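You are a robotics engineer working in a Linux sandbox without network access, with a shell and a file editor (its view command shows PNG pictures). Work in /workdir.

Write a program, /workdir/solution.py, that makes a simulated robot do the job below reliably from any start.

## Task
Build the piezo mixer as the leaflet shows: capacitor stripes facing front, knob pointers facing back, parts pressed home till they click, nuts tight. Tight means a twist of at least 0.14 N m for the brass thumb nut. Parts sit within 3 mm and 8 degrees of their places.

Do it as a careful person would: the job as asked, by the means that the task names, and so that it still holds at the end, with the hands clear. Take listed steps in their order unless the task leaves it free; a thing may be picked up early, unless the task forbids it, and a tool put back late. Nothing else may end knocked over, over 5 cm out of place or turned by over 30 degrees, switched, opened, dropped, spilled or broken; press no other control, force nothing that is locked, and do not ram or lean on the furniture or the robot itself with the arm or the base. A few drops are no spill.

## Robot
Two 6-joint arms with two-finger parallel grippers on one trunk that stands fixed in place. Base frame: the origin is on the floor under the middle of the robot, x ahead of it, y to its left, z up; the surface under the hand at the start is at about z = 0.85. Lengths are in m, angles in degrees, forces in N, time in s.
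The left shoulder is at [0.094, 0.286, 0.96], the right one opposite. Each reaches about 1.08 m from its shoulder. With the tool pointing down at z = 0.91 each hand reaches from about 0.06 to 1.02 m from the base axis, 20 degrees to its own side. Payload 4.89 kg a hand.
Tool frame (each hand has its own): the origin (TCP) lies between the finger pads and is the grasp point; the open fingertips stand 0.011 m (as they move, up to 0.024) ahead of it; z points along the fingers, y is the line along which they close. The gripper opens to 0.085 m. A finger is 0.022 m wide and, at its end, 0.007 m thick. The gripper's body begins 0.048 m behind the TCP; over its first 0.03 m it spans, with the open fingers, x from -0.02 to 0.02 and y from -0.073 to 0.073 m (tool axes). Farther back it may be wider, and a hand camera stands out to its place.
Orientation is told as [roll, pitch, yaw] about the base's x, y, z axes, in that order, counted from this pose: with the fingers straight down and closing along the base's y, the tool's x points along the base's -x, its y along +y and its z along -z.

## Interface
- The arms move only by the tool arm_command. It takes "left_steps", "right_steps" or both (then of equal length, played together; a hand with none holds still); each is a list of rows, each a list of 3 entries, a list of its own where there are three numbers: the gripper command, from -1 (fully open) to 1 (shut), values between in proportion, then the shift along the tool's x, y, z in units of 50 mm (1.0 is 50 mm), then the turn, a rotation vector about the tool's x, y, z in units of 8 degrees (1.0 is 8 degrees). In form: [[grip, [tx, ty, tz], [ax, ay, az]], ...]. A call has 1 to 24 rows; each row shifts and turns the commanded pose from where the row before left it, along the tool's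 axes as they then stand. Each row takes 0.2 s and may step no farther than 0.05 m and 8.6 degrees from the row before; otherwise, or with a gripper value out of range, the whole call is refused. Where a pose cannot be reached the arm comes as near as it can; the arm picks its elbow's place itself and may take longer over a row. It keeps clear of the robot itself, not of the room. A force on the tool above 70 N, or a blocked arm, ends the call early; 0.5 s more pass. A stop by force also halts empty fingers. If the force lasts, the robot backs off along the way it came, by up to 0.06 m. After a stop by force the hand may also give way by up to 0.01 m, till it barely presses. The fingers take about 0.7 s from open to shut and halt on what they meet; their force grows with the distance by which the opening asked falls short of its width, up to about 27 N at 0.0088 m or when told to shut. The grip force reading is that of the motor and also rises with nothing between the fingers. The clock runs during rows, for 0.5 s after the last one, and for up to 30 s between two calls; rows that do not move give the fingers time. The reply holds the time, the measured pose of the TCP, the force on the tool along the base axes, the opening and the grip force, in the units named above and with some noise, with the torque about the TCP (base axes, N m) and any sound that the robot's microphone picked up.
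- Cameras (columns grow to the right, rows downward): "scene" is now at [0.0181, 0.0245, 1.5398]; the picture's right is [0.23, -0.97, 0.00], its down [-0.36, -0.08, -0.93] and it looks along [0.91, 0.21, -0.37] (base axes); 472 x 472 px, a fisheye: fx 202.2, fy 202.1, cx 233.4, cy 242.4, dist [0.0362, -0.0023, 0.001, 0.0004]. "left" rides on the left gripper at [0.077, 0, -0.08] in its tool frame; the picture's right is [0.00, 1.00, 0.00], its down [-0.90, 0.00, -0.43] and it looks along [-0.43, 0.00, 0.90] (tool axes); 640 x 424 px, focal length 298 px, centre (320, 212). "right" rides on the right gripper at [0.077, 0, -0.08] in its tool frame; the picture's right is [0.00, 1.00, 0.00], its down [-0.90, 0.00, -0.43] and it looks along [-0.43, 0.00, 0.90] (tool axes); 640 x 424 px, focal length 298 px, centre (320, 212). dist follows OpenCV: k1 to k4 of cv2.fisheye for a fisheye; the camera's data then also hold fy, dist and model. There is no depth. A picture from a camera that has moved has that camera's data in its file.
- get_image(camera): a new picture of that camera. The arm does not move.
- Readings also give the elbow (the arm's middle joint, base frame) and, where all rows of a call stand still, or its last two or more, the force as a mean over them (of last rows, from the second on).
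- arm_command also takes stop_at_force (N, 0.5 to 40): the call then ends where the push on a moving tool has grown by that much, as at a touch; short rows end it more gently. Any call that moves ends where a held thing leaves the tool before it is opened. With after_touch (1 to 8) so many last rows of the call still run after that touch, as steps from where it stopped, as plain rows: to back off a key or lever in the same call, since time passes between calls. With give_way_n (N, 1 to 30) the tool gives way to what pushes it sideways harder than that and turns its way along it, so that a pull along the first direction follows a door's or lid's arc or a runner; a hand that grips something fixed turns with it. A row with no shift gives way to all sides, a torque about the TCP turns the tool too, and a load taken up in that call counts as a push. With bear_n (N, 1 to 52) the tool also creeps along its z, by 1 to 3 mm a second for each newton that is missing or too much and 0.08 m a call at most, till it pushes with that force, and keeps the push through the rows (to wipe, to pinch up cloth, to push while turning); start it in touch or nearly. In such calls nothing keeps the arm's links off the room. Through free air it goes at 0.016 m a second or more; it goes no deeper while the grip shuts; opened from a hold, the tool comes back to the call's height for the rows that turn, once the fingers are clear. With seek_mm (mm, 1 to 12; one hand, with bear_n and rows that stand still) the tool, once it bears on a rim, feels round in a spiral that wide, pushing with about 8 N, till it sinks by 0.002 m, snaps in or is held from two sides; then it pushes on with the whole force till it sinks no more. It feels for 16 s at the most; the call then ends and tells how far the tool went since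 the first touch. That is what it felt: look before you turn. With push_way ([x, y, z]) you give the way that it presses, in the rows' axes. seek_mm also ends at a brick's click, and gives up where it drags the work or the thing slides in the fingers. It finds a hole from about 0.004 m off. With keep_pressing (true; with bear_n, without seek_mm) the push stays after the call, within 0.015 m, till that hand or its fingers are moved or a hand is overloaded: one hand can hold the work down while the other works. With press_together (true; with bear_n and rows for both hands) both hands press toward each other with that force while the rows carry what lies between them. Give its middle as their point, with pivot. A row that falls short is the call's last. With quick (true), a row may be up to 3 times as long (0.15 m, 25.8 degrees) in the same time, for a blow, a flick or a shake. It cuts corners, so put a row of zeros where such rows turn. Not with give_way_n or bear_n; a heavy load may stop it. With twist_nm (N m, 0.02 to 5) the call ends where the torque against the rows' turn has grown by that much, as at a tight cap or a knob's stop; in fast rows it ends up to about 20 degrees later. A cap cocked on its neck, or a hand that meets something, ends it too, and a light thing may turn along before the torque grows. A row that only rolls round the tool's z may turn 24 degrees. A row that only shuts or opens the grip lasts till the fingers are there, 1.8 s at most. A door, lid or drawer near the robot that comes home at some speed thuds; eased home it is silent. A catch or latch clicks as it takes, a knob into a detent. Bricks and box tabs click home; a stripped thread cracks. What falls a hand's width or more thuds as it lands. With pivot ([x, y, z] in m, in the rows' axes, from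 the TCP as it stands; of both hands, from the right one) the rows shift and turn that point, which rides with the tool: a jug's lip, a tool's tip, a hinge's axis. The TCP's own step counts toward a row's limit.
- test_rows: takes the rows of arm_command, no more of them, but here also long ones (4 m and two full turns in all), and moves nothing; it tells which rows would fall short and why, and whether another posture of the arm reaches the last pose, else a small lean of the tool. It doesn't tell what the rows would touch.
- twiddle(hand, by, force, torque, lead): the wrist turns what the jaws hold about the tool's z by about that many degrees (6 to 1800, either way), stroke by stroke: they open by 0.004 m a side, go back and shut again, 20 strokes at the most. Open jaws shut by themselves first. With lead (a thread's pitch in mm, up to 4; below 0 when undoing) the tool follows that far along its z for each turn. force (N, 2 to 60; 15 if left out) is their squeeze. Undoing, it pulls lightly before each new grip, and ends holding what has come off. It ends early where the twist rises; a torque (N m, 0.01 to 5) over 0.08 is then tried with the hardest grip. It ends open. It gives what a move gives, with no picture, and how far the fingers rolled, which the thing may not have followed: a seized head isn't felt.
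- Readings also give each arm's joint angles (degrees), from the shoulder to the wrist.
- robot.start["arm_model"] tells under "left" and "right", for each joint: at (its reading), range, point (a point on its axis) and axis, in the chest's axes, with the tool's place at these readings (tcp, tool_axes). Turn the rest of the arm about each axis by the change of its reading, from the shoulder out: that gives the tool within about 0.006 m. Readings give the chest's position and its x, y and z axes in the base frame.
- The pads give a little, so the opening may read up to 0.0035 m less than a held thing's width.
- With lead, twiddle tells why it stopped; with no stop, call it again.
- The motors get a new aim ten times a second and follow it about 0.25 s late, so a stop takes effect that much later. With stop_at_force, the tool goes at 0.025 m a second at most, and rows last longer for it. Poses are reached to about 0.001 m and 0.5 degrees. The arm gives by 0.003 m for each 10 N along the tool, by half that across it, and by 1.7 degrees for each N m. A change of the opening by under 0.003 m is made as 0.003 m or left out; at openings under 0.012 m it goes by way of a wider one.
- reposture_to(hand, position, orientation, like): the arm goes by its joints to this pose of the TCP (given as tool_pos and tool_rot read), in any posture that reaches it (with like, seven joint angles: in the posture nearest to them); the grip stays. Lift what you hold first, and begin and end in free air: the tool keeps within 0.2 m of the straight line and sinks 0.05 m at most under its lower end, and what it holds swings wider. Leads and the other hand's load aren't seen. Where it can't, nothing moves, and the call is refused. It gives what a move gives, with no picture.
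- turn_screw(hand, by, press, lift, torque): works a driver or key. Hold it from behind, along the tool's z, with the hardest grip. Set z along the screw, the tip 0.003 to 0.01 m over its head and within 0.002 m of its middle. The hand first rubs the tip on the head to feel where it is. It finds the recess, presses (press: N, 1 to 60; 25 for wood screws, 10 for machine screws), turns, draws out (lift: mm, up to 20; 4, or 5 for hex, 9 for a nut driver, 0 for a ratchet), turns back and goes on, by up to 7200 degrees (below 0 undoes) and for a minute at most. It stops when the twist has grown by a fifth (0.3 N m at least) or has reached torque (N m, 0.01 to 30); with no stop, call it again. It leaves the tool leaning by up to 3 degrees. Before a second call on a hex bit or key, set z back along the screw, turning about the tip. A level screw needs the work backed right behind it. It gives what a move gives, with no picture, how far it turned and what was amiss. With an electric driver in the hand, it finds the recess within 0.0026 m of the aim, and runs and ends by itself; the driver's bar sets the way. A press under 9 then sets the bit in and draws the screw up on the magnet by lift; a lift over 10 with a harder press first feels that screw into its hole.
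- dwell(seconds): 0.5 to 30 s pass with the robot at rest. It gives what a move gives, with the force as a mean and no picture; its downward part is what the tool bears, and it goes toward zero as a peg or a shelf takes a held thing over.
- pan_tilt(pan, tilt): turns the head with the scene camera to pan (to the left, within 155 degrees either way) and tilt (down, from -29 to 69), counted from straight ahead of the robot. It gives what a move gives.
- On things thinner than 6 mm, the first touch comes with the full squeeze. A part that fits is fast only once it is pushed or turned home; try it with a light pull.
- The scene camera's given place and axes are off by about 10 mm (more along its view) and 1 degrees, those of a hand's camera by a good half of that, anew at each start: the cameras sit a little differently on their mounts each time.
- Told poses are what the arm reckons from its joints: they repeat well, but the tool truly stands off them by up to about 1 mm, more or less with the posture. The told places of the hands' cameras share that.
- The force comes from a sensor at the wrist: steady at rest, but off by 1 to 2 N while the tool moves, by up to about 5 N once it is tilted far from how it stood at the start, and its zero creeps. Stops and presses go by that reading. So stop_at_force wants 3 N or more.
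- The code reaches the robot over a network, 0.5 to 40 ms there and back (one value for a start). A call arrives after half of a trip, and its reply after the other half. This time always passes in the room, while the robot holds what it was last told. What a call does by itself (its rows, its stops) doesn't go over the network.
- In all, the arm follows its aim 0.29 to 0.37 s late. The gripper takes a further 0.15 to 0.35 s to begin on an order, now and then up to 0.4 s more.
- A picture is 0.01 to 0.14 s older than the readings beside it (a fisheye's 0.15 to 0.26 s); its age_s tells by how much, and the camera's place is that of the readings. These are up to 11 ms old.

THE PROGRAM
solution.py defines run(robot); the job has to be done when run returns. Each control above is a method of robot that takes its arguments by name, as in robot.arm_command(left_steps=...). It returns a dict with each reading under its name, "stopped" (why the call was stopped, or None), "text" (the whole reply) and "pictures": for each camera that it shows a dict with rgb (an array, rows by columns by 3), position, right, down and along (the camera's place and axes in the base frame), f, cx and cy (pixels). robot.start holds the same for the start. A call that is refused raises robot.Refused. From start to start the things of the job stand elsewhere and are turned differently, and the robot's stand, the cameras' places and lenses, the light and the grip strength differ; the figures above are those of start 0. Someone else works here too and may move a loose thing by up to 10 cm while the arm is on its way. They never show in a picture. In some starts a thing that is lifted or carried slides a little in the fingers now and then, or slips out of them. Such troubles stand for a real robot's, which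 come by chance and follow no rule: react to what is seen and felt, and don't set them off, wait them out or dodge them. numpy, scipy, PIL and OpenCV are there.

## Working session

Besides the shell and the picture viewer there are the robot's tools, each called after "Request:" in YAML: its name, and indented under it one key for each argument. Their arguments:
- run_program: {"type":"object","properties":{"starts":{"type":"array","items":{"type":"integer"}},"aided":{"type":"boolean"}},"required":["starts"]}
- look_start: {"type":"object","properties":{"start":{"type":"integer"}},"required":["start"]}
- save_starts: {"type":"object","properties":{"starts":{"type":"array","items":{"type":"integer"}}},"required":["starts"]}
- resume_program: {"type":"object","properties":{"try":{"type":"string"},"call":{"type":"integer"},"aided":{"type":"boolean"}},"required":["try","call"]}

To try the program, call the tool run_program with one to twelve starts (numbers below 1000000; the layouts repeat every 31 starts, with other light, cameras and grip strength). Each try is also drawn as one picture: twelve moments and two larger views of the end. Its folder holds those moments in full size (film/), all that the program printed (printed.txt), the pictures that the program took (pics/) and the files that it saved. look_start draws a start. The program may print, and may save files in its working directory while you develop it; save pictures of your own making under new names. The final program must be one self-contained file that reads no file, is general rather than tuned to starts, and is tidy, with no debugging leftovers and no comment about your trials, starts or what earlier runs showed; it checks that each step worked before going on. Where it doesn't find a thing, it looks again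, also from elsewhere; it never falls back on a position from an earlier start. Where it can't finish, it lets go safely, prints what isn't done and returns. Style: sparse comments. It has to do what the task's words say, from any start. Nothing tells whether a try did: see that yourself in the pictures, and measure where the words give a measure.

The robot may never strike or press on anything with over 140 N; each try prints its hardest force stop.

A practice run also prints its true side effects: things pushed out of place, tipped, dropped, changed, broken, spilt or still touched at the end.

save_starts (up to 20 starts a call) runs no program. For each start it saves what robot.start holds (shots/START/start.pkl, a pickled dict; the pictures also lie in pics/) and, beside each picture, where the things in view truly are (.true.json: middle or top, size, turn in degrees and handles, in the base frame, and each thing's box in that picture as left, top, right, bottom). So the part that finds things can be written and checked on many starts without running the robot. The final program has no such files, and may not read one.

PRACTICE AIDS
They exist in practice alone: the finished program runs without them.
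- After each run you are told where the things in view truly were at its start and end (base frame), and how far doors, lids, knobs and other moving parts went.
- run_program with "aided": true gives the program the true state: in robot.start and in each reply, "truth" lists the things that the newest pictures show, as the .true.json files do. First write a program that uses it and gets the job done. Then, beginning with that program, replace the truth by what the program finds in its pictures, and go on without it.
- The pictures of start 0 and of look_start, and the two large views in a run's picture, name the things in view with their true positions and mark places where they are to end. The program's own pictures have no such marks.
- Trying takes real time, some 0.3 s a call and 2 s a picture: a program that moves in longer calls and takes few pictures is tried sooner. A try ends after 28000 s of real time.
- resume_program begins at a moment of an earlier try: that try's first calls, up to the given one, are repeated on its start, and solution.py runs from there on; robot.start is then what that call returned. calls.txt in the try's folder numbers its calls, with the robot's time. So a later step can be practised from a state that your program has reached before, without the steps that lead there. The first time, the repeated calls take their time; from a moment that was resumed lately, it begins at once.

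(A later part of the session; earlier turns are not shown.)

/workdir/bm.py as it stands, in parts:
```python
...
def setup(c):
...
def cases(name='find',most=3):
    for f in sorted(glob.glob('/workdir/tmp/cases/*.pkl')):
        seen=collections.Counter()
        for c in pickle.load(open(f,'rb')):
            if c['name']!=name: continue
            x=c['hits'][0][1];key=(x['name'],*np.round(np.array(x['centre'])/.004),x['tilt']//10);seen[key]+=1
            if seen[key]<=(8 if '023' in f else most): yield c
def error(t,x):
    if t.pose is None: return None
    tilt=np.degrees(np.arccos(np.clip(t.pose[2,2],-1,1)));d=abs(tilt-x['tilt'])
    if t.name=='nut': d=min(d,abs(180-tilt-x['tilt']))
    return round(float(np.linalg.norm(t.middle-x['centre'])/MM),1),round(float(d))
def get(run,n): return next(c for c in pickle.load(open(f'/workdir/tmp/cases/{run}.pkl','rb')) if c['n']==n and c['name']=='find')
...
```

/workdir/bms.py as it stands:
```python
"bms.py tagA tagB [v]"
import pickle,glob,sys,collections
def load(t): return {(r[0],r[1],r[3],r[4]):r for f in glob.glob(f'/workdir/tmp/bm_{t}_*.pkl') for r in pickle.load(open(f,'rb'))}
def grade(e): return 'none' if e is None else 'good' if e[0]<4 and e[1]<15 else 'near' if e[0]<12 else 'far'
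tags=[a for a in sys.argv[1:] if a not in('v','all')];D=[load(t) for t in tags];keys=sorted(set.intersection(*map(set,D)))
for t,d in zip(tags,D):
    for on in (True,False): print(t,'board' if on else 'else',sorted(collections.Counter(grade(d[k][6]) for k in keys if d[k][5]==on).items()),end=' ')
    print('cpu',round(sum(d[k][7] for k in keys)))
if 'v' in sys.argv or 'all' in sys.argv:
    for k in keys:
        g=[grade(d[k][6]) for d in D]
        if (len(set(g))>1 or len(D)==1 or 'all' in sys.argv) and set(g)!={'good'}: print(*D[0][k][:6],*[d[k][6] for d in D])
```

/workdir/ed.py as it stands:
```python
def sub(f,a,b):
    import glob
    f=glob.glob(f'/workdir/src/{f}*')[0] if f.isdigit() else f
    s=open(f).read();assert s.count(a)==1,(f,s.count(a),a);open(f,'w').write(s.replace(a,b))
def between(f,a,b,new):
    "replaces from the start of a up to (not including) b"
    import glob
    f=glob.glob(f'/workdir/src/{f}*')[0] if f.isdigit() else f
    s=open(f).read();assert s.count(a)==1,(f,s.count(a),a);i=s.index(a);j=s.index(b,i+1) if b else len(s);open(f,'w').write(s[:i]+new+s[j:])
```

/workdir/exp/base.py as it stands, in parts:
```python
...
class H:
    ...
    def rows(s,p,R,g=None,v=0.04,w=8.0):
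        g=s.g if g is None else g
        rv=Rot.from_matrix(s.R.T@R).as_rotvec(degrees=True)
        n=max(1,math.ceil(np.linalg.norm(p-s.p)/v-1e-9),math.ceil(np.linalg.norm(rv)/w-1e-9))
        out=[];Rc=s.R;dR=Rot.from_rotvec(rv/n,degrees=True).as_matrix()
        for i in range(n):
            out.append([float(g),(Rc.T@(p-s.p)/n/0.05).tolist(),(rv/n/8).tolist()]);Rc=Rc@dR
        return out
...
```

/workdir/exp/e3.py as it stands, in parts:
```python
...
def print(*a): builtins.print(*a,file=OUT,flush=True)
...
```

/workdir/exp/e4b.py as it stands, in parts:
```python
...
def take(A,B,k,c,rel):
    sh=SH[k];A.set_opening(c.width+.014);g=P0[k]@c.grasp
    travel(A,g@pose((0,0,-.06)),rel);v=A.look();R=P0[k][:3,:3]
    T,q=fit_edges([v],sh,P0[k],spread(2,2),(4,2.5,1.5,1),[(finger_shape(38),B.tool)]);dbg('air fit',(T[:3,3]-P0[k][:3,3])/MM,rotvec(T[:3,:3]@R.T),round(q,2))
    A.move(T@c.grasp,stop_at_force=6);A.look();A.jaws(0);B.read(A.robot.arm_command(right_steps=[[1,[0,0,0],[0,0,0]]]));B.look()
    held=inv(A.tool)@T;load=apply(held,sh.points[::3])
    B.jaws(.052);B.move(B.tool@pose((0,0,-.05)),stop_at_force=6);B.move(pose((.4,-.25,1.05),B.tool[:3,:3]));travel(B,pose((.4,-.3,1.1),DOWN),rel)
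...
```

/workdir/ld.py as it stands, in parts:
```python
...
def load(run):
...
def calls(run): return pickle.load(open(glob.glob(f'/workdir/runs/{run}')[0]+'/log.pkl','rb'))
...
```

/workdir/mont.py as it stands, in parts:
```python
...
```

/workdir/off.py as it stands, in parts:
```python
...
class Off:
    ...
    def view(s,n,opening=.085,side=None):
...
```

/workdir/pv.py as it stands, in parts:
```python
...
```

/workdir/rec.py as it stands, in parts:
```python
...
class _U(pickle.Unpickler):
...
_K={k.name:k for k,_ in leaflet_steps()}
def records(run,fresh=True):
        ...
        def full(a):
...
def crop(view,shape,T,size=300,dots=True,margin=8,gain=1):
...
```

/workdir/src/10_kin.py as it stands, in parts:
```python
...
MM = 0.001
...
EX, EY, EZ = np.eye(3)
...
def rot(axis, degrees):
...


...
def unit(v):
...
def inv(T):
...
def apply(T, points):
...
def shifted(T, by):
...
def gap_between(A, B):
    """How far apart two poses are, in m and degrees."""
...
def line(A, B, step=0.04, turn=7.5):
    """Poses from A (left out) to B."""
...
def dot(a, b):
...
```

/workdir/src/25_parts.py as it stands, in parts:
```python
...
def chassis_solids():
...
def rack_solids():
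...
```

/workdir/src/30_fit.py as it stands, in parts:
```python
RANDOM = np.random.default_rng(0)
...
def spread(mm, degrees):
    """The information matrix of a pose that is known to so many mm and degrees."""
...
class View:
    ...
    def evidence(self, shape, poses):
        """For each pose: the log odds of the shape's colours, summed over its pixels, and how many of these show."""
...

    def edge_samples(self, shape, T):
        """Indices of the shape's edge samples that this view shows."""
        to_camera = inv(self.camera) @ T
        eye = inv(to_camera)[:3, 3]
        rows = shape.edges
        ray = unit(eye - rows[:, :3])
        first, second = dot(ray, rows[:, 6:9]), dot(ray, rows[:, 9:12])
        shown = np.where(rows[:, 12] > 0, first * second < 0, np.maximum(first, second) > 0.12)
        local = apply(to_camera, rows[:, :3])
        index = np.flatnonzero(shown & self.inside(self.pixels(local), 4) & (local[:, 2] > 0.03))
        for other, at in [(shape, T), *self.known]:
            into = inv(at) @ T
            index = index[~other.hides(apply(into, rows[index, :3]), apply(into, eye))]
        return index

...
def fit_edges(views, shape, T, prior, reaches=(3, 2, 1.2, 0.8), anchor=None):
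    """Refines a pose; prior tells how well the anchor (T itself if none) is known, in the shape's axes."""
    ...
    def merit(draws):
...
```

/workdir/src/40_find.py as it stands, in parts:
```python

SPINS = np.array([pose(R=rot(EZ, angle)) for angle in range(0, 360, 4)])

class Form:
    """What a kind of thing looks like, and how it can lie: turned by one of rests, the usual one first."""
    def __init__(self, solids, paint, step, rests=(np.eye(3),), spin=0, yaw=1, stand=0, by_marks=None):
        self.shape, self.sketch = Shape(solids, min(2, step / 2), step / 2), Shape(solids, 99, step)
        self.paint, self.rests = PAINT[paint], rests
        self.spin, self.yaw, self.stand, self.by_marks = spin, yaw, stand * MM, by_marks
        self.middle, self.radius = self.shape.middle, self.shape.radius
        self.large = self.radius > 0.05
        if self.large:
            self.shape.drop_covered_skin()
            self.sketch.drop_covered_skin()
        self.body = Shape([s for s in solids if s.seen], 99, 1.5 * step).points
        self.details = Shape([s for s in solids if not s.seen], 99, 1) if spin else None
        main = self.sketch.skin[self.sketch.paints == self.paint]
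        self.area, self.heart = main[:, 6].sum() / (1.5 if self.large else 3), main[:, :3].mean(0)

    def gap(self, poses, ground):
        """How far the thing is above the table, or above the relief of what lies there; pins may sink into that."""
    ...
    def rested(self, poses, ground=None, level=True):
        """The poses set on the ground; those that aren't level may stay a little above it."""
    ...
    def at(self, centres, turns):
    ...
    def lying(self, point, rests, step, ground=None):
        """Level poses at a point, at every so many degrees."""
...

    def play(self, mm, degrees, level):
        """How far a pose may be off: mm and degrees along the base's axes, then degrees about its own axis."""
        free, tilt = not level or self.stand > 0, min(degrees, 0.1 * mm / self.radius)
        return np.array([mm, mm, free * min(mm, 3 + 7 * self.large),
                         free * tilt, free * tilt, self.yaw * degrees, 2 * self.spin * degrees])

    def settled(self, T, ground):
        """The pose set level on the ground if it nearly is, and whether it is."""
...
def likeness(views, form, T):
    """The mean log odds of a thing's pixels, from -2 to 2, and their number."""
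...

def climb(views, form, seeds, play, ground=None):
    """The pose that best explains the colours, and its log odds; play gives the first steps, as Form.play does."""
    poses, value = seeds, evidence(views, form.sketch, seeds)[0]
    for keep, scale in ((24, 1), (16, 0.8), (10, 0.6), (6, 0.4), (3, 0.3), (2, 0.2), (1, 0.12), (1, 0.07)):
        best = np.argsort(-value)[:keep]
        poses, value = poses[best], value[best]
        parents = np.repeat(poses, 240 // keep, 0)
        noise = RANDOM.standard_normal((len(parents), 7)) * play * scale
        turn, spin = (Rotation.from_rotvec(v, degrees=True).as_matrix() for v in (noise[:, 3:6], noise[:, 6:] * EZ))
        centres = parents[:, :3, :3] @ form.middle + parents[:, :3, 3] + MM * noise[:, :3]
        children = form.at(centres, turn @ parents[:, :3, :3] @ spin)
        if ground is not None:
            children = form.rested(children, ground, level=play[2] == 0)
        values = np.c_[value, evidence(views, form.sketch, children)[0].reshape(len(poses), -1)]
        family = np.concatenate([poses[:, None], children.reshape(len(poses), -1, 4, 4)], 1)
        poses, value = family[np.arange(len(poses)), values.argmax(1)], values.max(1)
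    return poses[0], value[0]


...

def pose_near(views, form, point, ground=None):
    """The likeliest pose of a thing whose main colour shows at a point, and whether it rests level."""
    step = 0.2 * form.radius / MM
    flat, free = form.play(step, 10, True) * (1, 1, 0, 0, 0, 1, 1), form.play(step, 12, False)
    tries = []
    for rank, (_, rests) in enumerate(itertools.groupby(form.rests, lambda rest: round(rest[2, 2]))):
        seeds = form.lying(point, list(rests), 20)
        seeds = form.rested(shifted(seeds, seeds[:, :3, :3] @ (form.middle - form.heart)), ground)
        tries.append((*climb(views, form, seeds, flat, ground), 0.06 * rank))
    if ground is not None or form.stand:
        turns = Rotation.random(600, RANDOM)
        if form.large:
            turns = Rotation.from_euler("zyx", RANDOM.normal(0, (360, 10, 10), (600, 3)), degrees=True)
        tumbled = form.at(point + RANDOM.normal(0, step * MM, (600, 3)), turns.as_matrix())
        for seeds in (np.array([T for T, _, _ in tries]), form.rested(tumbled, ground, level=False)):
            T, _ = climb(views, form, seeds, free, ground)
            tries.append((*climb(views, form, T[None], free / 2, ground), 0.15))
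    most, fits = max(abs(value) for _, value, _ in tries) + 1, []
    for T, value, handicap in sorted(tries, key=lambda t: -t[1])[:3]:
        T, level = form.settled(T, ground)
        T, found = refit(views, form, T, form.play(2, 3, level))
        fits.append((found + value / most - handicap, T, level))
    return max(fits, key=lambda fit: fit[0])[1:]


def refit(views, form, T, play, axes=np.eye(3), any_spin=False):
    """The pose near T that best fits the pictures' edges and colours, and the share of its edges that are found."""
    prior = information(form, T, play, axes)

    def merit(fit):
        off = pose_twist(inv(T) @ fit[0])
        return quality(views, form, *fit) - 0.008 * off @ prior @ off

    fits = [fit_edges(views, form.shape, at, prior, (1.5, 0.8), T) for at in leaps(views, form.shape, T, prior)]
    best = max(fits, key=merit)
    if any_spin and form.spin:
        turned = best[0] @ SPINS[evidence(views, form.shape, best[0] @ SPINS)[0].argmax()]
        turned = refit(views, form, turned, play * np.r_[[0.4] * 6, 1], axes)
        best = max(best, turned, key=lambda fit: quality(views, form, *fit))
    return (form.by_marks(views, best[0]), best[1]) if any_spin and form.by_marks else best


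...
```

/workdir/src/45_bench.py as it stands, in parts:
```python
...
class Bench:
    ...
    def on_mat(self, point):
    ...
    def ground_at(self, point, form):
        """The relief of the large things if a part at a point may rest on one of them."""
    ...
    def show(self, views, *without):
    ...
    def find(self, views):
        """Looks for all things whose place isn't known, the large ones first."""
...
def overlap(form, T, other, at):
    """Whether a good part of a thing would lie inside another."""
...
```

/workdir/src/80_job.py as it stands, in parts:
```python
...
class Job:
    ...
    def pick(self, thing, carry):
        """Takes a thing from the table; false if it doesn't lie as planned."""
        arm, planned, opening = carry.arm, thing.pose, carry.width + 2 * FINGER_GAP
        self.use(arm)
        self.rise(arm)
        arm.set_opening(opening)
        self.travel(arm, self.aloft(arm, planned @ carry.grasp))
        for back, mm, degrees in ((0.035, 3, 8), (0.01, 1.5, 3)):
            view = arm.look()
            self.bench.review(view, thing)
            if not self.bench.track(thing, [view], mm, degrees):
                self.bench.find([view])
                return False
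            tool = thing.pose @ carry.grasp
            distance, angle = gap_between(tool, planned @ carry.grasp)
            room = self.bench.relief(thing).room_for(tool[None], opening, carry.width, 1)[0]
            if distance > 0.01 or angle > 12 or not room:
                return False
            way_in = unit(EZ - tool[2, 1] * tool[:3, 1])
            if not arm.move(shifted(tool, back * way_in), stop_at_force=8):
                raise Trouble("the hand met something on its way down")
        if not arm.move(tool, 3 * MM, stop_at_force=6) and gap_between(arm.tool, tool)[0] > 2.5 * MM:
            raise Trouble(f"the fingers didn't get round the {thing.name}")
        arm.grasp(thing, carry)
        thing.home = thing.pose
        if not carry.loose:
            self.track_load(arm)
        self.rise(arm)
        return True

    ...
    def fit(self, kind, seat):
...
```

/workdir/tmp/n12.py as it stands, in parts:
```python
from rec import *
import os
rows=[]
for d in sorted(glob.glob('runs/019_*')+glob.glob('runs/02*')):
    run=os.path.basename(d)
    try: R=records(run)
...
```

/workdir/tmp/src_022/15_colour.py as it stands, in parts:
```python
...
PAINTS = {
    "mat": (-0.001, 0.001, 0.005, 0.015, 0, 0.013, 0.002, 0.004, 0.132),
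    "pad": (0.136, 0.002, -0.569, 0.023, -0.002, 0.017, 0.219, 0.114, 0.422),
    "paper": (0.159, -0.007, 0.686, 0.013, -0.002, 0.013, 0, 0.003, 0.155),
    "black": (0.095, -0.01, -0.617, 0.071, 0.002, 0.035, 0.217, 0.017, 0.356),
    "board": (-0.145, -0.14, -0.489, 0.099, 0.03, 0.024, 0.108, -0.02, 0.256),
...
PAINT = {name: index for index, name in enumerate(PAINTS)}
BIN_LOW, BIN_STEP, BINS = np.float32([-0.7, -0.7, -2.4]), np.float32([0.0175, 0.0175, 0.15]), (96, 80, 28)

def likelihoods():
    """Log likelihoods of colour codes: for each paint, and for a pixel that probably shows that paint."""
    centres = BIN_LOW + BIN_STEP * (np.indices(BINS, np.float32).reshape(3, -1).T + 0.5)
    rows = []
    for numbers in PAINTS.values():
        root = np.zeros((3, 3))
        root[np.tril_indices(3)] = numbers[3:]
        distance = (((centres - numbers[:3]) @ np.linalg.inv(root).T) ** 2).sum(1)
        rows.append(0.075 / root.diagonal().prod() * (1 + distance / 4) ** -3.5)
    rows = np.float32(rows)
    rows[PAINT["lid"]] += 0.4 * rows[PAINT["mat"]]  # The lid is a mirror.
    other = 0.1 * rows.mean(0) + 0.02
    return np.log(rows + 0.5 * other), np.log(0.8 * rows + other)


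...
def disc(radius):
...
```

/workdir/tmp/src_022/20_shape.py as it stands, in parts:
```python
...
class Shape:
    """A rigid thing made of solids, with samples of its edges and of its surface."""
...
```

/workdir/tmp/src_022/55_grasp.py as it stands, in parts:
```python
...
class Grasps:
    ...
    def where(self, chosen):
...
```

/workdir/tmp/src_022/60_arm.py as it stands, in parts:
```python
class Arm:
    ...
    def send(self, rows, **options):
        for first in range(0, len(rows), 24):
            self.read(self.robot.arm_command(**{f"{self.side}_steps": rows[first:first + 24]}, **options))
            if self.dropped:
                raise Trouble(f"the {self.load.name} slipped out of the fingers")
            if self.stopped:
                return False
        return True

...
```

```bash
cd /workdir && export OMP_NUM_THREADS=1 PYTHONPATH=/workdir:$PYTHONPATH && cat > tmp/or.py <<'E'
"oracle poses for the benchmark"
from bm import *
part=int(sys.argv[1]);runs={};O={}
for c in cases():
    if runs.setdefault(c['run'],len(runs))%2!=part: continue
    b,V=setup(c);b.show(V)
    for i,x in c['hits']:
        t=b.things[i];f=t.form
        if t.name=='nut': continue
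        turns=np.array([rot(EZ,a)@rot(EX,x['tilt'])@rot(EZ,s) for a in range(0,360,8) for s in range(0,360,30 if f.spin else 8)])
        seeds=f.at(np.array(x['centre']),turns);val=evidence(V,f.sketch,seeds)[0];top=[]
        for k in np.argsort(-val)[:300]:
            if len(top)<10 and all(gap_between(seeds[k],T)[1]>20 for T in top): top.append(seeds[k])
        fits=[refit(V,f,T,np.array([1,1,1,3,3,4,10*f.spin])) for T in top];most=max(abs(val.max()),1)
        T,found=max(fits,key=lambda q:q[1]+evidence(V,f.shape,q[0])[0,0]/most*.5)
        O[c['run'],c['n'],t.name,x['tilt']]=T
pickle.dump(O,open(f'tmp/or_{part}.pkl','wb'))
E
(python tmp/or.py 0 & python tmp/or.py 1; wait) 2>&1 | tail -5
cat > tmp/dg.py <<'E'
from bm import *
O={k:v for p in (0,1) for k,v in pickle.load(open(f'tmp/or_{p}.pkl','rb')).items()}
R={(r[0],r[1],r[3],r[4]):r for f in glob.glob(f'tmp/bm_{sys.argv[1]}_*.pkl') for r in pickle.load(open(f,'rb'))}
ims=[];lo,hi=int(sys.argv[2]),int(sys.argv[3]);k=0
for c in cases():
    for i,x in c['hits']:
        key=c['run'],c['n'],c['things'][i][0],x['tilt']
        if key not in R or key not in O: continue
        e=R[key][6]
        if e and e[0]<4 and e[1]<15 or (len(sys.argv)>4 and R[key][5]!=(sys.argv[4]=='board')): continue
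        k+=1
        if not lo<=k<hi: continue
        b,V=setup(c);lost=[t for t in b.things if t.pose is None and t.name==key[2]];b.show(V);t=b.things[i];f=t.form;T=O[key]
        def sc(T): 
            v,a=evidence(V,f.shape,T)[:,0];return f'f{fit_edges(V,f.shape,T,spread(.05,.1),(.8,))[1]:.2f} l{v/(a+20):.2f} v{v:.0f} gap{f.gap(T,b.ground_at(apply(T,f.middle),f))[0]/MM:.1f}'
        s0=sc(T);b.find(V);got=min([u for u in lost if u.pose is not None],key=lambda u:error(u,x),default=None)
        b.show(V,*lost)
        print(k,*key,len(V),'| true',s0,'| got',got and error(got,x),got and sc(got.pose))
        v=max(V,key=lambda v:likeness([v],f,T)[1]);a=crop(v,f.shape,T,190,margin=18);cv2.putText(a,str(k),(3,184),0,.5,(0,255,255))
        ims+=[a,crop(v,f.shape,got.pose if got else T,190,dots=bool(got),margin=18)]
show(ims,8)
E
python tmp/dg.py old 0 40 board
```

```text
1 017_start13 184 yellow card 3 1 | true f0.00 l0.00 v0 gap-0.3 | got None None
2 017_start13 184 yellow card 3 1 | true f0.00 l0.00 v0 gap-0.3 | got None None
3 018_start10 210 capacitor 111 1 | true f0.74 l1.44 v1317 gap0.3 | got (7.9, 54) f0.58 l1.54 v1204 gap4.2
4 018_start13 106 capacitor 102 1 | true f0.79 l1.14 v975 gap1.3 | got (5.6, 69) f0.68 l1.38 v1010 gap0.7
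5 018_start13 110 capacitor 102 2 | true f0.79 l1.09 v3758 gap0.7 | got (5.7, 23) f0.79 l1.16 v3820 gap0.3
6 018_start13 383 module 90 2 | true f0.59 l1.24 v5243 gap0.5 | got (7.4, 0) f0.55 l1.18 v5015 gap-0.0
7 018_start5 152 capacitor 68 1 | true f0.84 l0.67 v467 gap2.5 | got (127.3, 8) f0.26 l1.28 v1955 gap23.1
8 020_start23 85 capacitor 92 1 | true f0.75 l1.09 v843 gap1.2 | got (2.5, 54) f0.56 l1.33 v904 gap1.1
9 020_start27 84 capacitor 53 1 | true f0.51 l0.71 v639 gap2.6 | got (3.7, 96) f0.59 l1.41 v915 gap-0.8
10 020_start27 88 capacitor 53 2 | true f0.56 l1.11 v4393 gap2.2 | got (4.9, 66) f0.56 l1.27 v4196 gap-1.5
11 020_start30 77 capacitor 97 2 | true f0.73 l0.74 v3372 gap0.5 | got (106.0, 20) f0.17 l0.95 v4245 gap2.0
12 020_start45 195 module 1 1 | true f0.67 l1.81 v2147 gap8.3 | got (3.7, 179) f0.68 l1.93 v2141 gap0.0
13 020_start45 199 module 1 2 | true f0.68 l1.74 v10564 gap9.7 | got (10.7, 166) f0.56 l1.59 v9910 gap32.9
14 021_start43 108 capacitor 90 1 | true f0.84 l0.48 v371 gap0.8 | got (99.9, 90) f0.15 l1.56 v1542 gap-0.0
15 021_start43 116 capacitor 90 2 | true f0.78 l0.34 v1263 gap1.7 | got None None
16 021_start45 92 capacitor 67 1 | true f0.80 l1.16 v800 gap2.4 | got (6.8, 84) f0.66 l1.37 v794 gap2.5
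17 021_start45 96 capacitor 67 2 | true f0.54 l0.88 v3347 gap3.3 | got (7.7, 45) f0.54 l1.02 v3682 gap4.4
18 022_start66 96 module 0 1 | true f0.84 l1.80 v2203 gap8.9 | got (4.2, 5) f0.74 l1.68 v2094 gap4.3
19 022_start66 100 module 0 2 | true f0.79 l1.57 v9965 gap8.6 | got (7.1, 177) f0.76 l1.61 v10294 gap8.1
20 023_start107 463 green card 37 1 | true f0.29 l-0.64 v-681 gap1.4 | got (13.3, 65) f0.19 l0.38 v210 gap3.3
21 023_start107 465 green card 37 1 | true f0.40 l0.45 v484 gap-2.4 | got (16.5, 92) f0.35 l0.48 v402 gap3.5
22 023_start107 469 green card 37 2 | true f0.68 l0.22 v1865 gap-1.5 | got (14.0, 51) f0.22 l0.34 v2037 gap3.3
23 023_start107 473 green card 37 1 | true f0.68 l0.10 v195 gap-0.4 | got None None
24 023_start107 478 green card 37 2 | true f0.73 l-0.08 v-715 gap-1.1 | got (102.0, 92) f0.27 l-1.33 v-2357 gap0.8
25 023_start107 483 green card 37 1 | true f0.55 l0.31 v397 gap-4.1 | got (4.5, 25) f0.44 l0.52 v539 gap-0.4
26 023_start107 487 green card 37 2 | true f0.63 l-0.13 v-1158 gap-1.4 | got None None
27 023_start107 490 green card 37 1 | true f0.29 l-0.59 v-649 gap1.5 | got (131.0, 53) f0.18 l0.49 v426 gap0.0
```

View /workdir/tmp/a.png

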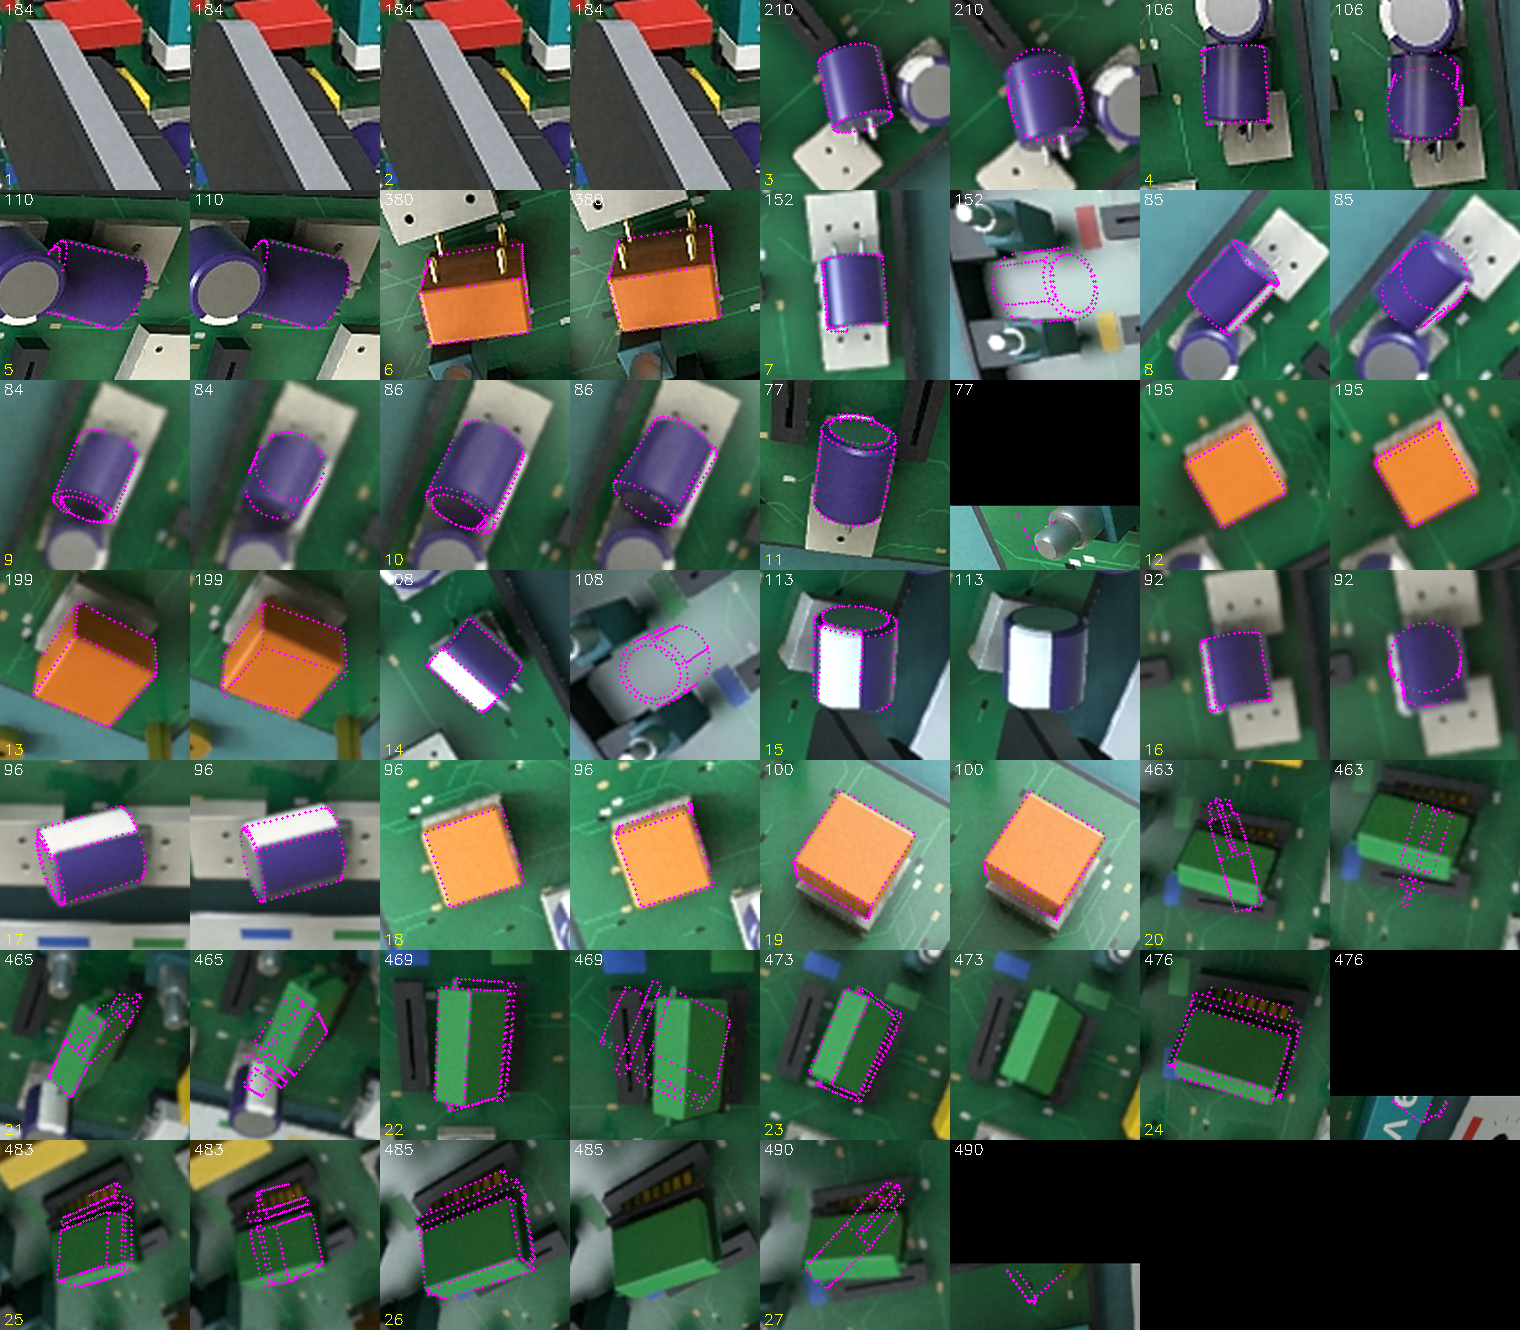

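```bash
cd /workdir && for r in runs/017* runs/019* runs/02[0-2]*; do [ -f $r/out.txt ] || continue; grep -B1 "TROUBLE.*slipped out" $r/out.txt | grep -v "^--" | paste - - | sed -e "s/^/${r#runs/} /" -e 's/r[0-9.]* *{/{/; s/_steps//; s/stop_at_force/sf/; s/F\[[^]]*\]//; s/TROUBLE the//; s/slipped out of the fingers//; s/ g[0-9.]* .*\t/ /' | cut -c1-130; done; for r in runs/019* runs/02[0-2]*; do [ -f $r/out.txt ] && echo -n "$(grep -c TROUBLE $r/out.txt) "; done
```

```text
017_start13 #179 t329.0 {'right': 5} p[0.4398, 0.0291, 0.9881]  w0.0 g35.1	 yellow card 
017_start14 #121 t236.9 {'left': 20} p[0.7972, 0.1178, 0.983]  w0.0  capacitor 
017_start14 #799 t1392.5 {'left': 24} p[0.6756, -0.0364, 0.9705]  w0.0  nut 
017_start5 #38 t92.2 {'right': 4} p[0.4203, 0.0319, 0.9764]  w0.0  battery 
017_start5 #382 t707.6 {'right': 4} p[0.7069, -0.0717, 0.9714]  w0.0  nut 
017_start8 #22 t59.4 {'left': 4} p[0.858, 0.4537, 0.9764]  w0.0  battery 
017_start8 #350 t593.1 {'right': 2, 'sf': 12} p[0.4441, 0.0316, 0.9753]  w0.0 g31.5	 green card 
019_start16 #449 t855.2 {'left': 24} p[0.7867, 0.1669, 0.9738]  w0.0  nut 
019_start22 #349 t590.4 {'left': 24} p[0.6487, 0.0003, 0.9752]  w0.0  nut 
019_start5 #331 t634.8 {'right': 4} p[0.5885, -0.0893, 0.9719]  w0.0  nut 
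020_start24 #416 t819.2 {'right': 24} p[0.6782, 0.0033, 0.9729]  w0.0  nut 
020_start26 #145 t286.0 {'left': 4} p[0.706, 0.6005, 0.9652]  w0.0  yellow card 
020_start27 #288 t527.7 {'left': 1, 'sf': 12} p[0.3695, -0.0072, 0.9758]  w0.0 g25.1	 green card 
020_start30 #67 t147.0 {'left': 2, 'sf': 6} p[0.5846, 0.162, 0.9448]  w0.0  capacitor 
020_start30 #276 t540.8 {'left': 3} p[0.6156, 0.459, 0.9534]  w0.0  yellow card 
021_start32 #384 t754.4 {'left': 4} p[0.4774, 0.1117, 0.9718]  w0.0  nut 
021_start33 #282 t560.5 {'left': 2, 'sf': 12} p[0.4898, 0.0305, 0.9742]  w0.0 g30.8	 green card 
021_start35 #23 t62.5 {'left': 20} p[0.8626, 0.5029, 0.9741]  w0.0  battery 
021_start35 #489 t936.8 {'left': 4} p[0.6467, 0.0151, 0.9715]  w0.0  nut 
021_start39 #303 t539.7 {'right': 24} p[0.5473, 0.1169, 0.9405]  w0.0  blue card 
021_start44 #546 t1081.8 {'left': 4} p[0.8075, -0.0066, 0.9716]  w0.0  yellow knob 
021_start45 #49 t103.6 {'left': 4} p[0.7672, 0.3244, 0.9715]  w0.0  capacitor 
021_start45 #148 t272.4 {'right': 24} p[0.4904, 0.0403, 0.956]  w0.0  capacitor 
021_start45 #555 t968.5 {'left': 4} p[0.6636, -0.0462, 0.9719]  w0.0  nut 
021_start45 #790 t1462.0 {'right': 4} p[0.4965, 0.0395, 0.9338]  w0.0  nut 
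021_start45 #811 t1500.5 {'right': 4} p[0.4872, 0.0359, 0.9404]  w0.0  nut 
021_start45 #832 t1538.0 {'right': 4} p[0.4771, 0.0361, 0.9275]  w0.0  nut 
021_start45 #854 t1573.9 {'left': 3, 'sf': 6} p[0.4764, -0.0319, 0.9715]  w0.0  nut 
021_start45 #926 t1708.6 {'right': 3, 'sf': 6} p[0.485, 0.0164, 0.911]  w0.0  nut 
021_start54 #146 t318.5 {'left': 4} p[0.883, 0.573, 0.9348]  w2.0  yellow card 
022_start66 #91 t185.9 {'left': 2, 'sf': 6} p[0.5675, 0.2199, 0.9401]  w0.0  module 
022_start70 #281 t524.1 {'left': 10} p[0.4934, 0.0937, 0.9695]  w8.1  green card 
022_start85 #216 t424.7 {'left': 4} p[0.6197, 0.4531, 0.9692]  w23.1  green card 
022_start85 #398 t748.3 {'left': 4} p[0.6159, 0.0383, 0.9712]  w0.0  nut 
022_start90 #39 t86.6 {'left': 4} p[0.4887, 0.0291, 0.9769]  w0.0  battery 
0 2 0 1 7 0 3 0 0 0 2 2 0 1 1 0 1 3 0 0 5 9 0 0 2 2 3 0 1 0 2 1 12 1 0 0 0 1 6 0 0 0 0 4 0 1 
```

```bash
cd /workdir && rm -rf tmp/src_023 && cp -r src tmp/src_023 && export OMP_NUM_THREADS=1 PYTHONPATH=/workdir:$PYTHONPATH && cat > tmp/e1.py <<'E'
from ed import *
sub('15','''        distance = (((centres - numbers[:3]) @ np.linalg.inv(root).T) ** 2).sum(1)
        rows.append(0.075 / root.diagonal().prod() * (1 + distance / 4) ** -3.5)
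''','''        lit, shaded = ((((centres - mean) @ np.linalg.inv(root).T) ** 2).sum(1)
                       for mean in (numbers[:3], np.multiply(numbers[:3], (1, 1.15, 1)) - 0.65 * EZ))
        density = (1 + lit / 4) ** -3.5 + 0.15 * (name in GLOSSY) * (1 + shaded / 7) ** -3.5
        rows.append(0.075 / root.diagonal().prod() * density)
''')
sub('15','for numbers in PAINTS.values():','for name, numbers in PAINTS.items():')
sub('15','BIN_LOW, BIN_STEP, BINS =','GLOSSY = ("red", "yellow", "green", "blue", "orange", "contacts")\nBIN_LOW, BIN_STEP, BINS =')
E
python tmp/e1.py; (python bm.py sh 0 2 & python bm.py sh 1 2; wait) 2>&1 | tail -5; python bms.py old sh v | grep -v "capac\|nut"
```

```text
old board [('far', 8), ('good', 19), ('near', 13), ('none', 5)] old else [('far', 6), ('good', 152), ('near', 19), ('none', 7)] cpu 127
sh board [('far', 8), ('good', 18), ('near', 16), ('none', 3)] sh else [('far', 6), ('good', 156), ('near', 14), ('none', 8)] cpu 153
016_start13 56 1 battery 158 False (17.7, 77) None
021_start43 53 2 yellow card 106 False (3.3, 16) (0.5, 1)
023_start107 469 2 green card 37 True (13.1, 55) (2.2, 1)
023_start107 478 2 green card 37 True (111.4, 102) (1.2, 4)
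023_start107 487 2 green card 37 True None (10.8, 51)
```

```bash
cd /workdir && export OMP_NUM_THREADS=1 PYTHONPATH=/workdir:$PYTHONPATH && cat > tmp/e2.py <<'E'
from ed import *
sub('30','''    def edge_samples(self, shape, T):''','''    @functools.cached_property
    def creases(self):
        """For eight directions: how near each pixel is to an edge that runs that way, from 0 to 1."""
        smooth = cv2.GaussianBlur(self.rgb, (0, 0), 0.6)
        du, dv = (cv2.Sobel(smooth, -1, *d) / (30 + 0.17 * smooth.sum(2, keepdims=True)) for d in ((1, 0), (0, 1)))
        straight, skew = dot(dv, dv) - dot(du, du), -2 * dot(du, dv)
        energies = (np.maximum(straight * math.cos(a) + skew * math.sin(a), 0) for a in np.arange(8) * np.pi / 4)
        return np.float32([cv2.GaussianBlur(cv2.dilate(e / (e + 1), disc(1)), (0, 0), 1) for e in energies])

    def outline(self, shape, poses):
        """For each pose: how many of the shape's edge samples lie near edges of the picture, and how many show."""
        rows, to_camera = np.float32(shape.edges), np.float32(inv(self.camera) @ poses)
        local, along, first, second = (rows[:, k:k + 3] @ to_camera[:, :3, :3].transpose(0, 2, 1) for k in (0, 3, 6, 9))
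        local += to_camera[:, None, :3, 3]
        depth = np.maximum(local[..., 2], 0.01)
        first, second = (-np.einsum("npk,npk->np", normal, local) / depth for normal in (first, second))
        u, v = ((local[..., k] / depth * self.f + (self.centre[k] + 0.5)).astype(np.int32) for k in (0, 1))
        shown = np.where(rows[:, 12] > 0, first * second < 0, np.maximum(first, second) > 0.12)
        shown &= (u >= 0) & (u < self.size[0]) & (v >= 0) & (v < self.size[1])
        pixel = (v * self.size[0] + u) * shown
        shown &= depth < self.depth.take(pixel) + 6 * MM
        du, dv = (along[..., k] * depth - local[..., k] * along[..., 2] for k in (0, 1))
        way = np.rint(np.arctan2(dv, du) * (8 / np.pi)).astype(np.int32) % 8
        return (self.creases.take(way * self.size.prod() + pixel) * shown).sum(1), shown.sum(1)

    def edge_samples(self, shape, T):''')
sub('40','Shape(solids, 99, step)\n        self.paint','Shape(solids, step, step)\n        self.paint')
sub('40','''def climb(views, form, seeds, play, ground=None):
    """The pose that best explains the colours, and its log odds; play gives the first steps, as Form.play does."""
    poses, value = seeds, evidence(views, form.sketch, seeds)[0]
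''','''def climb(merit, form, seeds, play, ground=None):
    """The pose of most merit that small steps lead to; play gives the first steps, as Form.play does."""
    poses, value = seeds, merit(seeds)
''')
sub('40','evidence(views, form.sketch, children)[0].reshape','merit(children).reshape')
between('40','def pose_near(','def refit(','''def pose_near(views, form, point, ground=None):
    """The likeliest pose of a thing whose main colour shows at a point, and whether it rests level."""
    step = 0.2 * form.radius / MM
    flat, free = form.play(step, 10, True) * (1, 1, 0, 0, 0, 1, 1), form.play(step, 12, False)

    def colours(poses):
        return evidence(views, form.sketch, poses)[0]

    def outlined(poses):
        near, shown = sum(np.array(view.outline(form.sketch, poses)) for view in views)
        return colours(poses) / most + K1 * near / (shown + 10)

    tries = []
    for rank, (_, rests) in enumerate(itertools.groupby(form.rests, lambda rest: round(rest[2, 2]))):
        seeds = form.lying(point, list(rests), 20)
        seeds = form.rested(shifted(seeds, seeds[:, :3, :3] @ (form.middle - form.heart)), ground)
        tries.append((climb(colours, form, seeds, flat, ground)[0], 0.06 * rank))
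    if ground is not None or form.stand:
        for seeds in (np.array([T for T, _ in tries]), form.tumbled(point, step, 600, ground)):
            T, _ = climb(colours, form, seeds, free, ground)
            tries.append((climb(colours, form, T[None], free / 2, ground)[0], 0.15))
    values = colours(np.array([T for T, _ in tries]))
    tries, most = [tries[k] for k in np.argsort(-values)[:3]], np.abs(values).max() + 1
    if ground is not None and not form.large:
        most = max(most, 0.8 * likeness(views, form, tries[0][0])[1])
        seeds = form.tumbled(apply(tries[0][0], form.middle), step / 2, 2400, ground)
        groups = (seeds[:, :3, 2] @ COMPASS.T).argmax(1)
        more = [climb(outlined, form, seeds[groups == k], free / 2, ground) for k in range(len(COMPASS))]
        more = [climb(outlined, form, T[None], free / 3, ground) for T, _ in sorted(more, key=lambda t: -t[1])[:4]]
        tries += [(T, 0.15) for T, _ in more]
    fits = []
    for T, handicap in tries:
        T, level = form.settled(T, ground)
        T, found = refit(views, form, T, form.play(2, 3, level))
        fits.append((found + K2 * colours(T)[0] / most - (min(handicap, H1) if level else H2), T, level))
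    return max(fits, key=lambda fit: fit[0])[1:]


''')
sub('40','''    def play(self, mm''','''    def tumbled(self, point, mm, count, ground):
        """Random poses about a point; large things only lean a little."""
        turns = Rotation.random(count, RANDOM)
        if self.large:
            turns = Rotation.from_euler("zyx", RANDOM.normal(0, (360, 10, 10), (count, 3)), degrees=True)
        poses = self.at(point + RANDOM.normal(0, mm * MM, (count, 3)), turns.as_matrix())
        return self.rested(poses, ground, level=False)

    def play(self, mm''')
sub('40','SPINS = np.array','import os\nK1, K2, H1, H2 = (float(os.environ.get(k, d)) for k, d in (("K1", 1.5), ("K2", 0.7), ("H1", 0.15), ("H2", 0.15)))\nCOMPASS = unit(np.array([c for c in itertools.product((-1, 0, 1), repeat=3) if np.abs(c).sum() % 2]))\nSPINS = np.array')
E
cat ed.py; python tmp/e2.py; grep -n "climb(" src/*; (python bm.py ed 0 2 & python bm.py ed 1 2; wait) 2>&1 | tail -5; python bms.py sh ed v
```

```text
def sub(f,a,b):
    import glob
    f=glob.glob(f'/workdir/src/{f}*')[0] if f.isdigit() else f
    s=open(f).read();assert s.count(a)==1,(f,s.count(a),a);open(f,'w').write(s.replace(a,b))
def between(f,a,b,new):
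    "replaces from the start of a up to (not including) b"
    import glob
    f=glob.glob(f'/workdir/src/{f}*')[0] if f.isdigit() else f
    s=open(f).read();assert s.count(a)==1,(f,s.count(a),a);i=s.index(a);j=s.index(b,i+1) if b else len(s);open(f,'w').write(s[:i]+new+s[j:])
src/40_find.py:89:def climb(merit, form, seeds, play, ground=None):
src/40_find.py:153:        tries.append((climb(colours, form, seeds, flat, ground)[0], 0.06 * rank))
src/40_find.py:156:            T, _ = climb(colours, form, seeds, free, ground)
src/40_find.py:157:            tries.append((climb(colours, form, T[None], free / 2, ground)[0], 0.15))
src/40_find.py:164:        more = [climb(outlined, form, seeds[groups == k], free / 2, ground) for k in range(len(COMPASS))]
src/40_find.py:165:        more = [climb(outlined, form, T[None], free / 3, ground) for T, _ in sorted(more, key=lambda t: -t[1])[:4]]
sh board [('far', 8), ('good', 18), ('near', 16), ('none', 3)] sh else [('far', 6), ('good', 156), ('near', 14), ('none', 8)] cpu 153
ed board [('far', 8), ('good', 25), ('near', 10), ('none', 2)] ed else [('far', 5), ('good', 156), ('near', 16), ('none', 7)] cpu 446
014_start7 40 2 yellow card 39 False (4.7, 6) (0.4, 0)
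015_start2 153 1 capacitor 180 False (12.4, 13) (3.5, 1)
016_start13 56 1 battery 158 False None (25.5, 59)
016_start14 18 2 capacitor 90 False (0.3, 0) (8.1, 47)
017_start14 46 2 capacitor 90 False (0.8, 0) (8.1, 45)
017_start14 126 1 capacitor 116 True (4.8, 26) (2.4, 1)
017_start8 26 1 battery 90 False (2.2, 0) (9.5, 16)
018_start10 210 1 capacitor 111 True (2.4, 21) (1.3, 8)
018_start10 215 2 capacitor 111 True (4.1, 14) (3.9, 13)
018_start5 79 1 capacitor 90 False (13.3, 90) (1.0, 0)
020_start23 85 1 capacitor 92 True (5.5, 64) (2.1, 7)
020_start45 199 2 module 1 True (8.5, 174) (1.6, 1)
021_start45 40 2 capacitor 90 False (6.4, 26) (1.5, 1)
021_start45 59 2 capacitor 90 False (1.6, 1) (5.1, 0)
021_start45 92 1 capacitor 67 True (100.0, 67) (2.9, 4)
021_start45 96 2 capacitor 67 True (7.6, 44) (95.3, 30)
023_start107 463 1 green card 37 True None (1.9, 41)
023_start107 487 2 green card 37 True (10.8, 51) (1.9, 1)
```

```bash
cd /workdir && export OMP_NUM_THREADS=1 PYTHONPATH=/workdir:$PYTHONPATH && cat > tmp/cand.py <<'E'
from bm import *
import dev
part=int(sys.argv[1]);runs={};out=[];inner=dev.pose_near;cur={}
def spy(views,form,point,ground=None):
    T,level=inner(views,form,point,ground);like,area=likeness(views,form,T)
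    found=fit_edges(views,form.shape,T,spread(.05,.1),(.8,))[1]
    name=next((k.name for k in _K.values() if k.form is form),'big');m=apply(T,form.middle)
    d=min([np.linalg.norm(m-x['centre']) for x in cur['truth'] if all(w in x['name'] for w in name.split())],default=1)
    d2=min([np.linalg.norm(m-x['centre']) for x in cur['truth']],default=1)
    b=cur['b'];free=not any(overlap(form,T,t.form,t.pose) for t in b.things if t.pose is not None) and b.on_mat(m)
    out.append((cur['run'],cur['n'],len(views),name,found,float(like),float(area),d,d2,ground is not None,free,level))
    return T,level
dev.pose_near=spy
from rec import _K
for c in cases():
    if runs.setdefault(c['run'],len(runs))%2!=part: continue
    b,V=setup(c);cur.update(c,b=b);b.find(V)
for run in sorted(glob.glob('runs/022_*')+glob.glob('runs/020_*'))[part::2]:
    run=run[5:];r=next(r for r in records(run) if r[1]=='find');b=r[2];V=r[3]()[0]
    b.things[0].form=Form(chassis_solids(),'board',9);b.things[1].form=Form(rack_solids(),'pink',7)
    tr=[t for c in calls(run)[:30] for t in c[2].get('truth') or []]
    cur.update(run=run,n=0,truth=tr,b=b);t0=time.process_time();b.find(V);print(run,round(time.process_time()-t0),[t.name for t in b.things if t.pose is None],flush=True)
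pickle.dump(out,open(f'tmp/cand_{part}.pkl','wb'))
E
(python tmp/cand.py 0 & python tmp/cand.py 1; wait) 2>&1 | tail -25 | tr '\n' ';'
cat > tmp/cp.py <<'E'
import pickle,numpy as np,cv2
C=[c for p in (0,1) for c in pickle.load(open(f'tmp/cand_{p}.pkl','rb')) if c[3]!='big' and c[10] and c[6]>120]
ims=[]
for title,sel in (('survey',lambda c:c[1]==0),('close, near large',lambda c:c[1] and c[9]),('close, mat',lambda c:c[1] and not c[9])):
    im=np.full((500,500,3),255,'u1');cv2.putText(im,title,(5,15),0,.5,(0,0,0))
    P=lambda f,l:(int(f*500),int(400-l*190))
    for f in np.arange(0,1,.1): cv2.line(im,P(f,-2),P(f,2),(230,230,230))
    for l in (0,.3,1): cv2.line(im,P(0,l),P(1,l),(200,200,200))
    for c in C:
        if sel(c): cv2.circle(im,P(c[4],c[5]),3,(0,160,0) if c[7]<.005 else (255,100,0) if c[7]<.015 else (0,200,220) if c[8]<.02 else (0,0,255),-1)
    ims.append(im)
cv2.imwrite('tmp/a.png',np.hstack(ims))
E
python tmp/cp.py
```

```text
Still running in the background as job /tmp/bash_jobs.1000/fe26ece418e2 (pid 4672).
```

```bash
ps aux | grep cand.py | head -3; free -m; ls -la /workdir/tmp/cand_*
```

```text
agent     5001  0.0  0.0   4320  2672 ?        S    09:13   0:00 grep cand.py
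               total        used        free      shared  buff/cache   available
Mem:            3987        3176         178          13         873         810
Swap:              0           0           0ls: cannot access '/workdir/tmp/cand_*': No such file or directory
```

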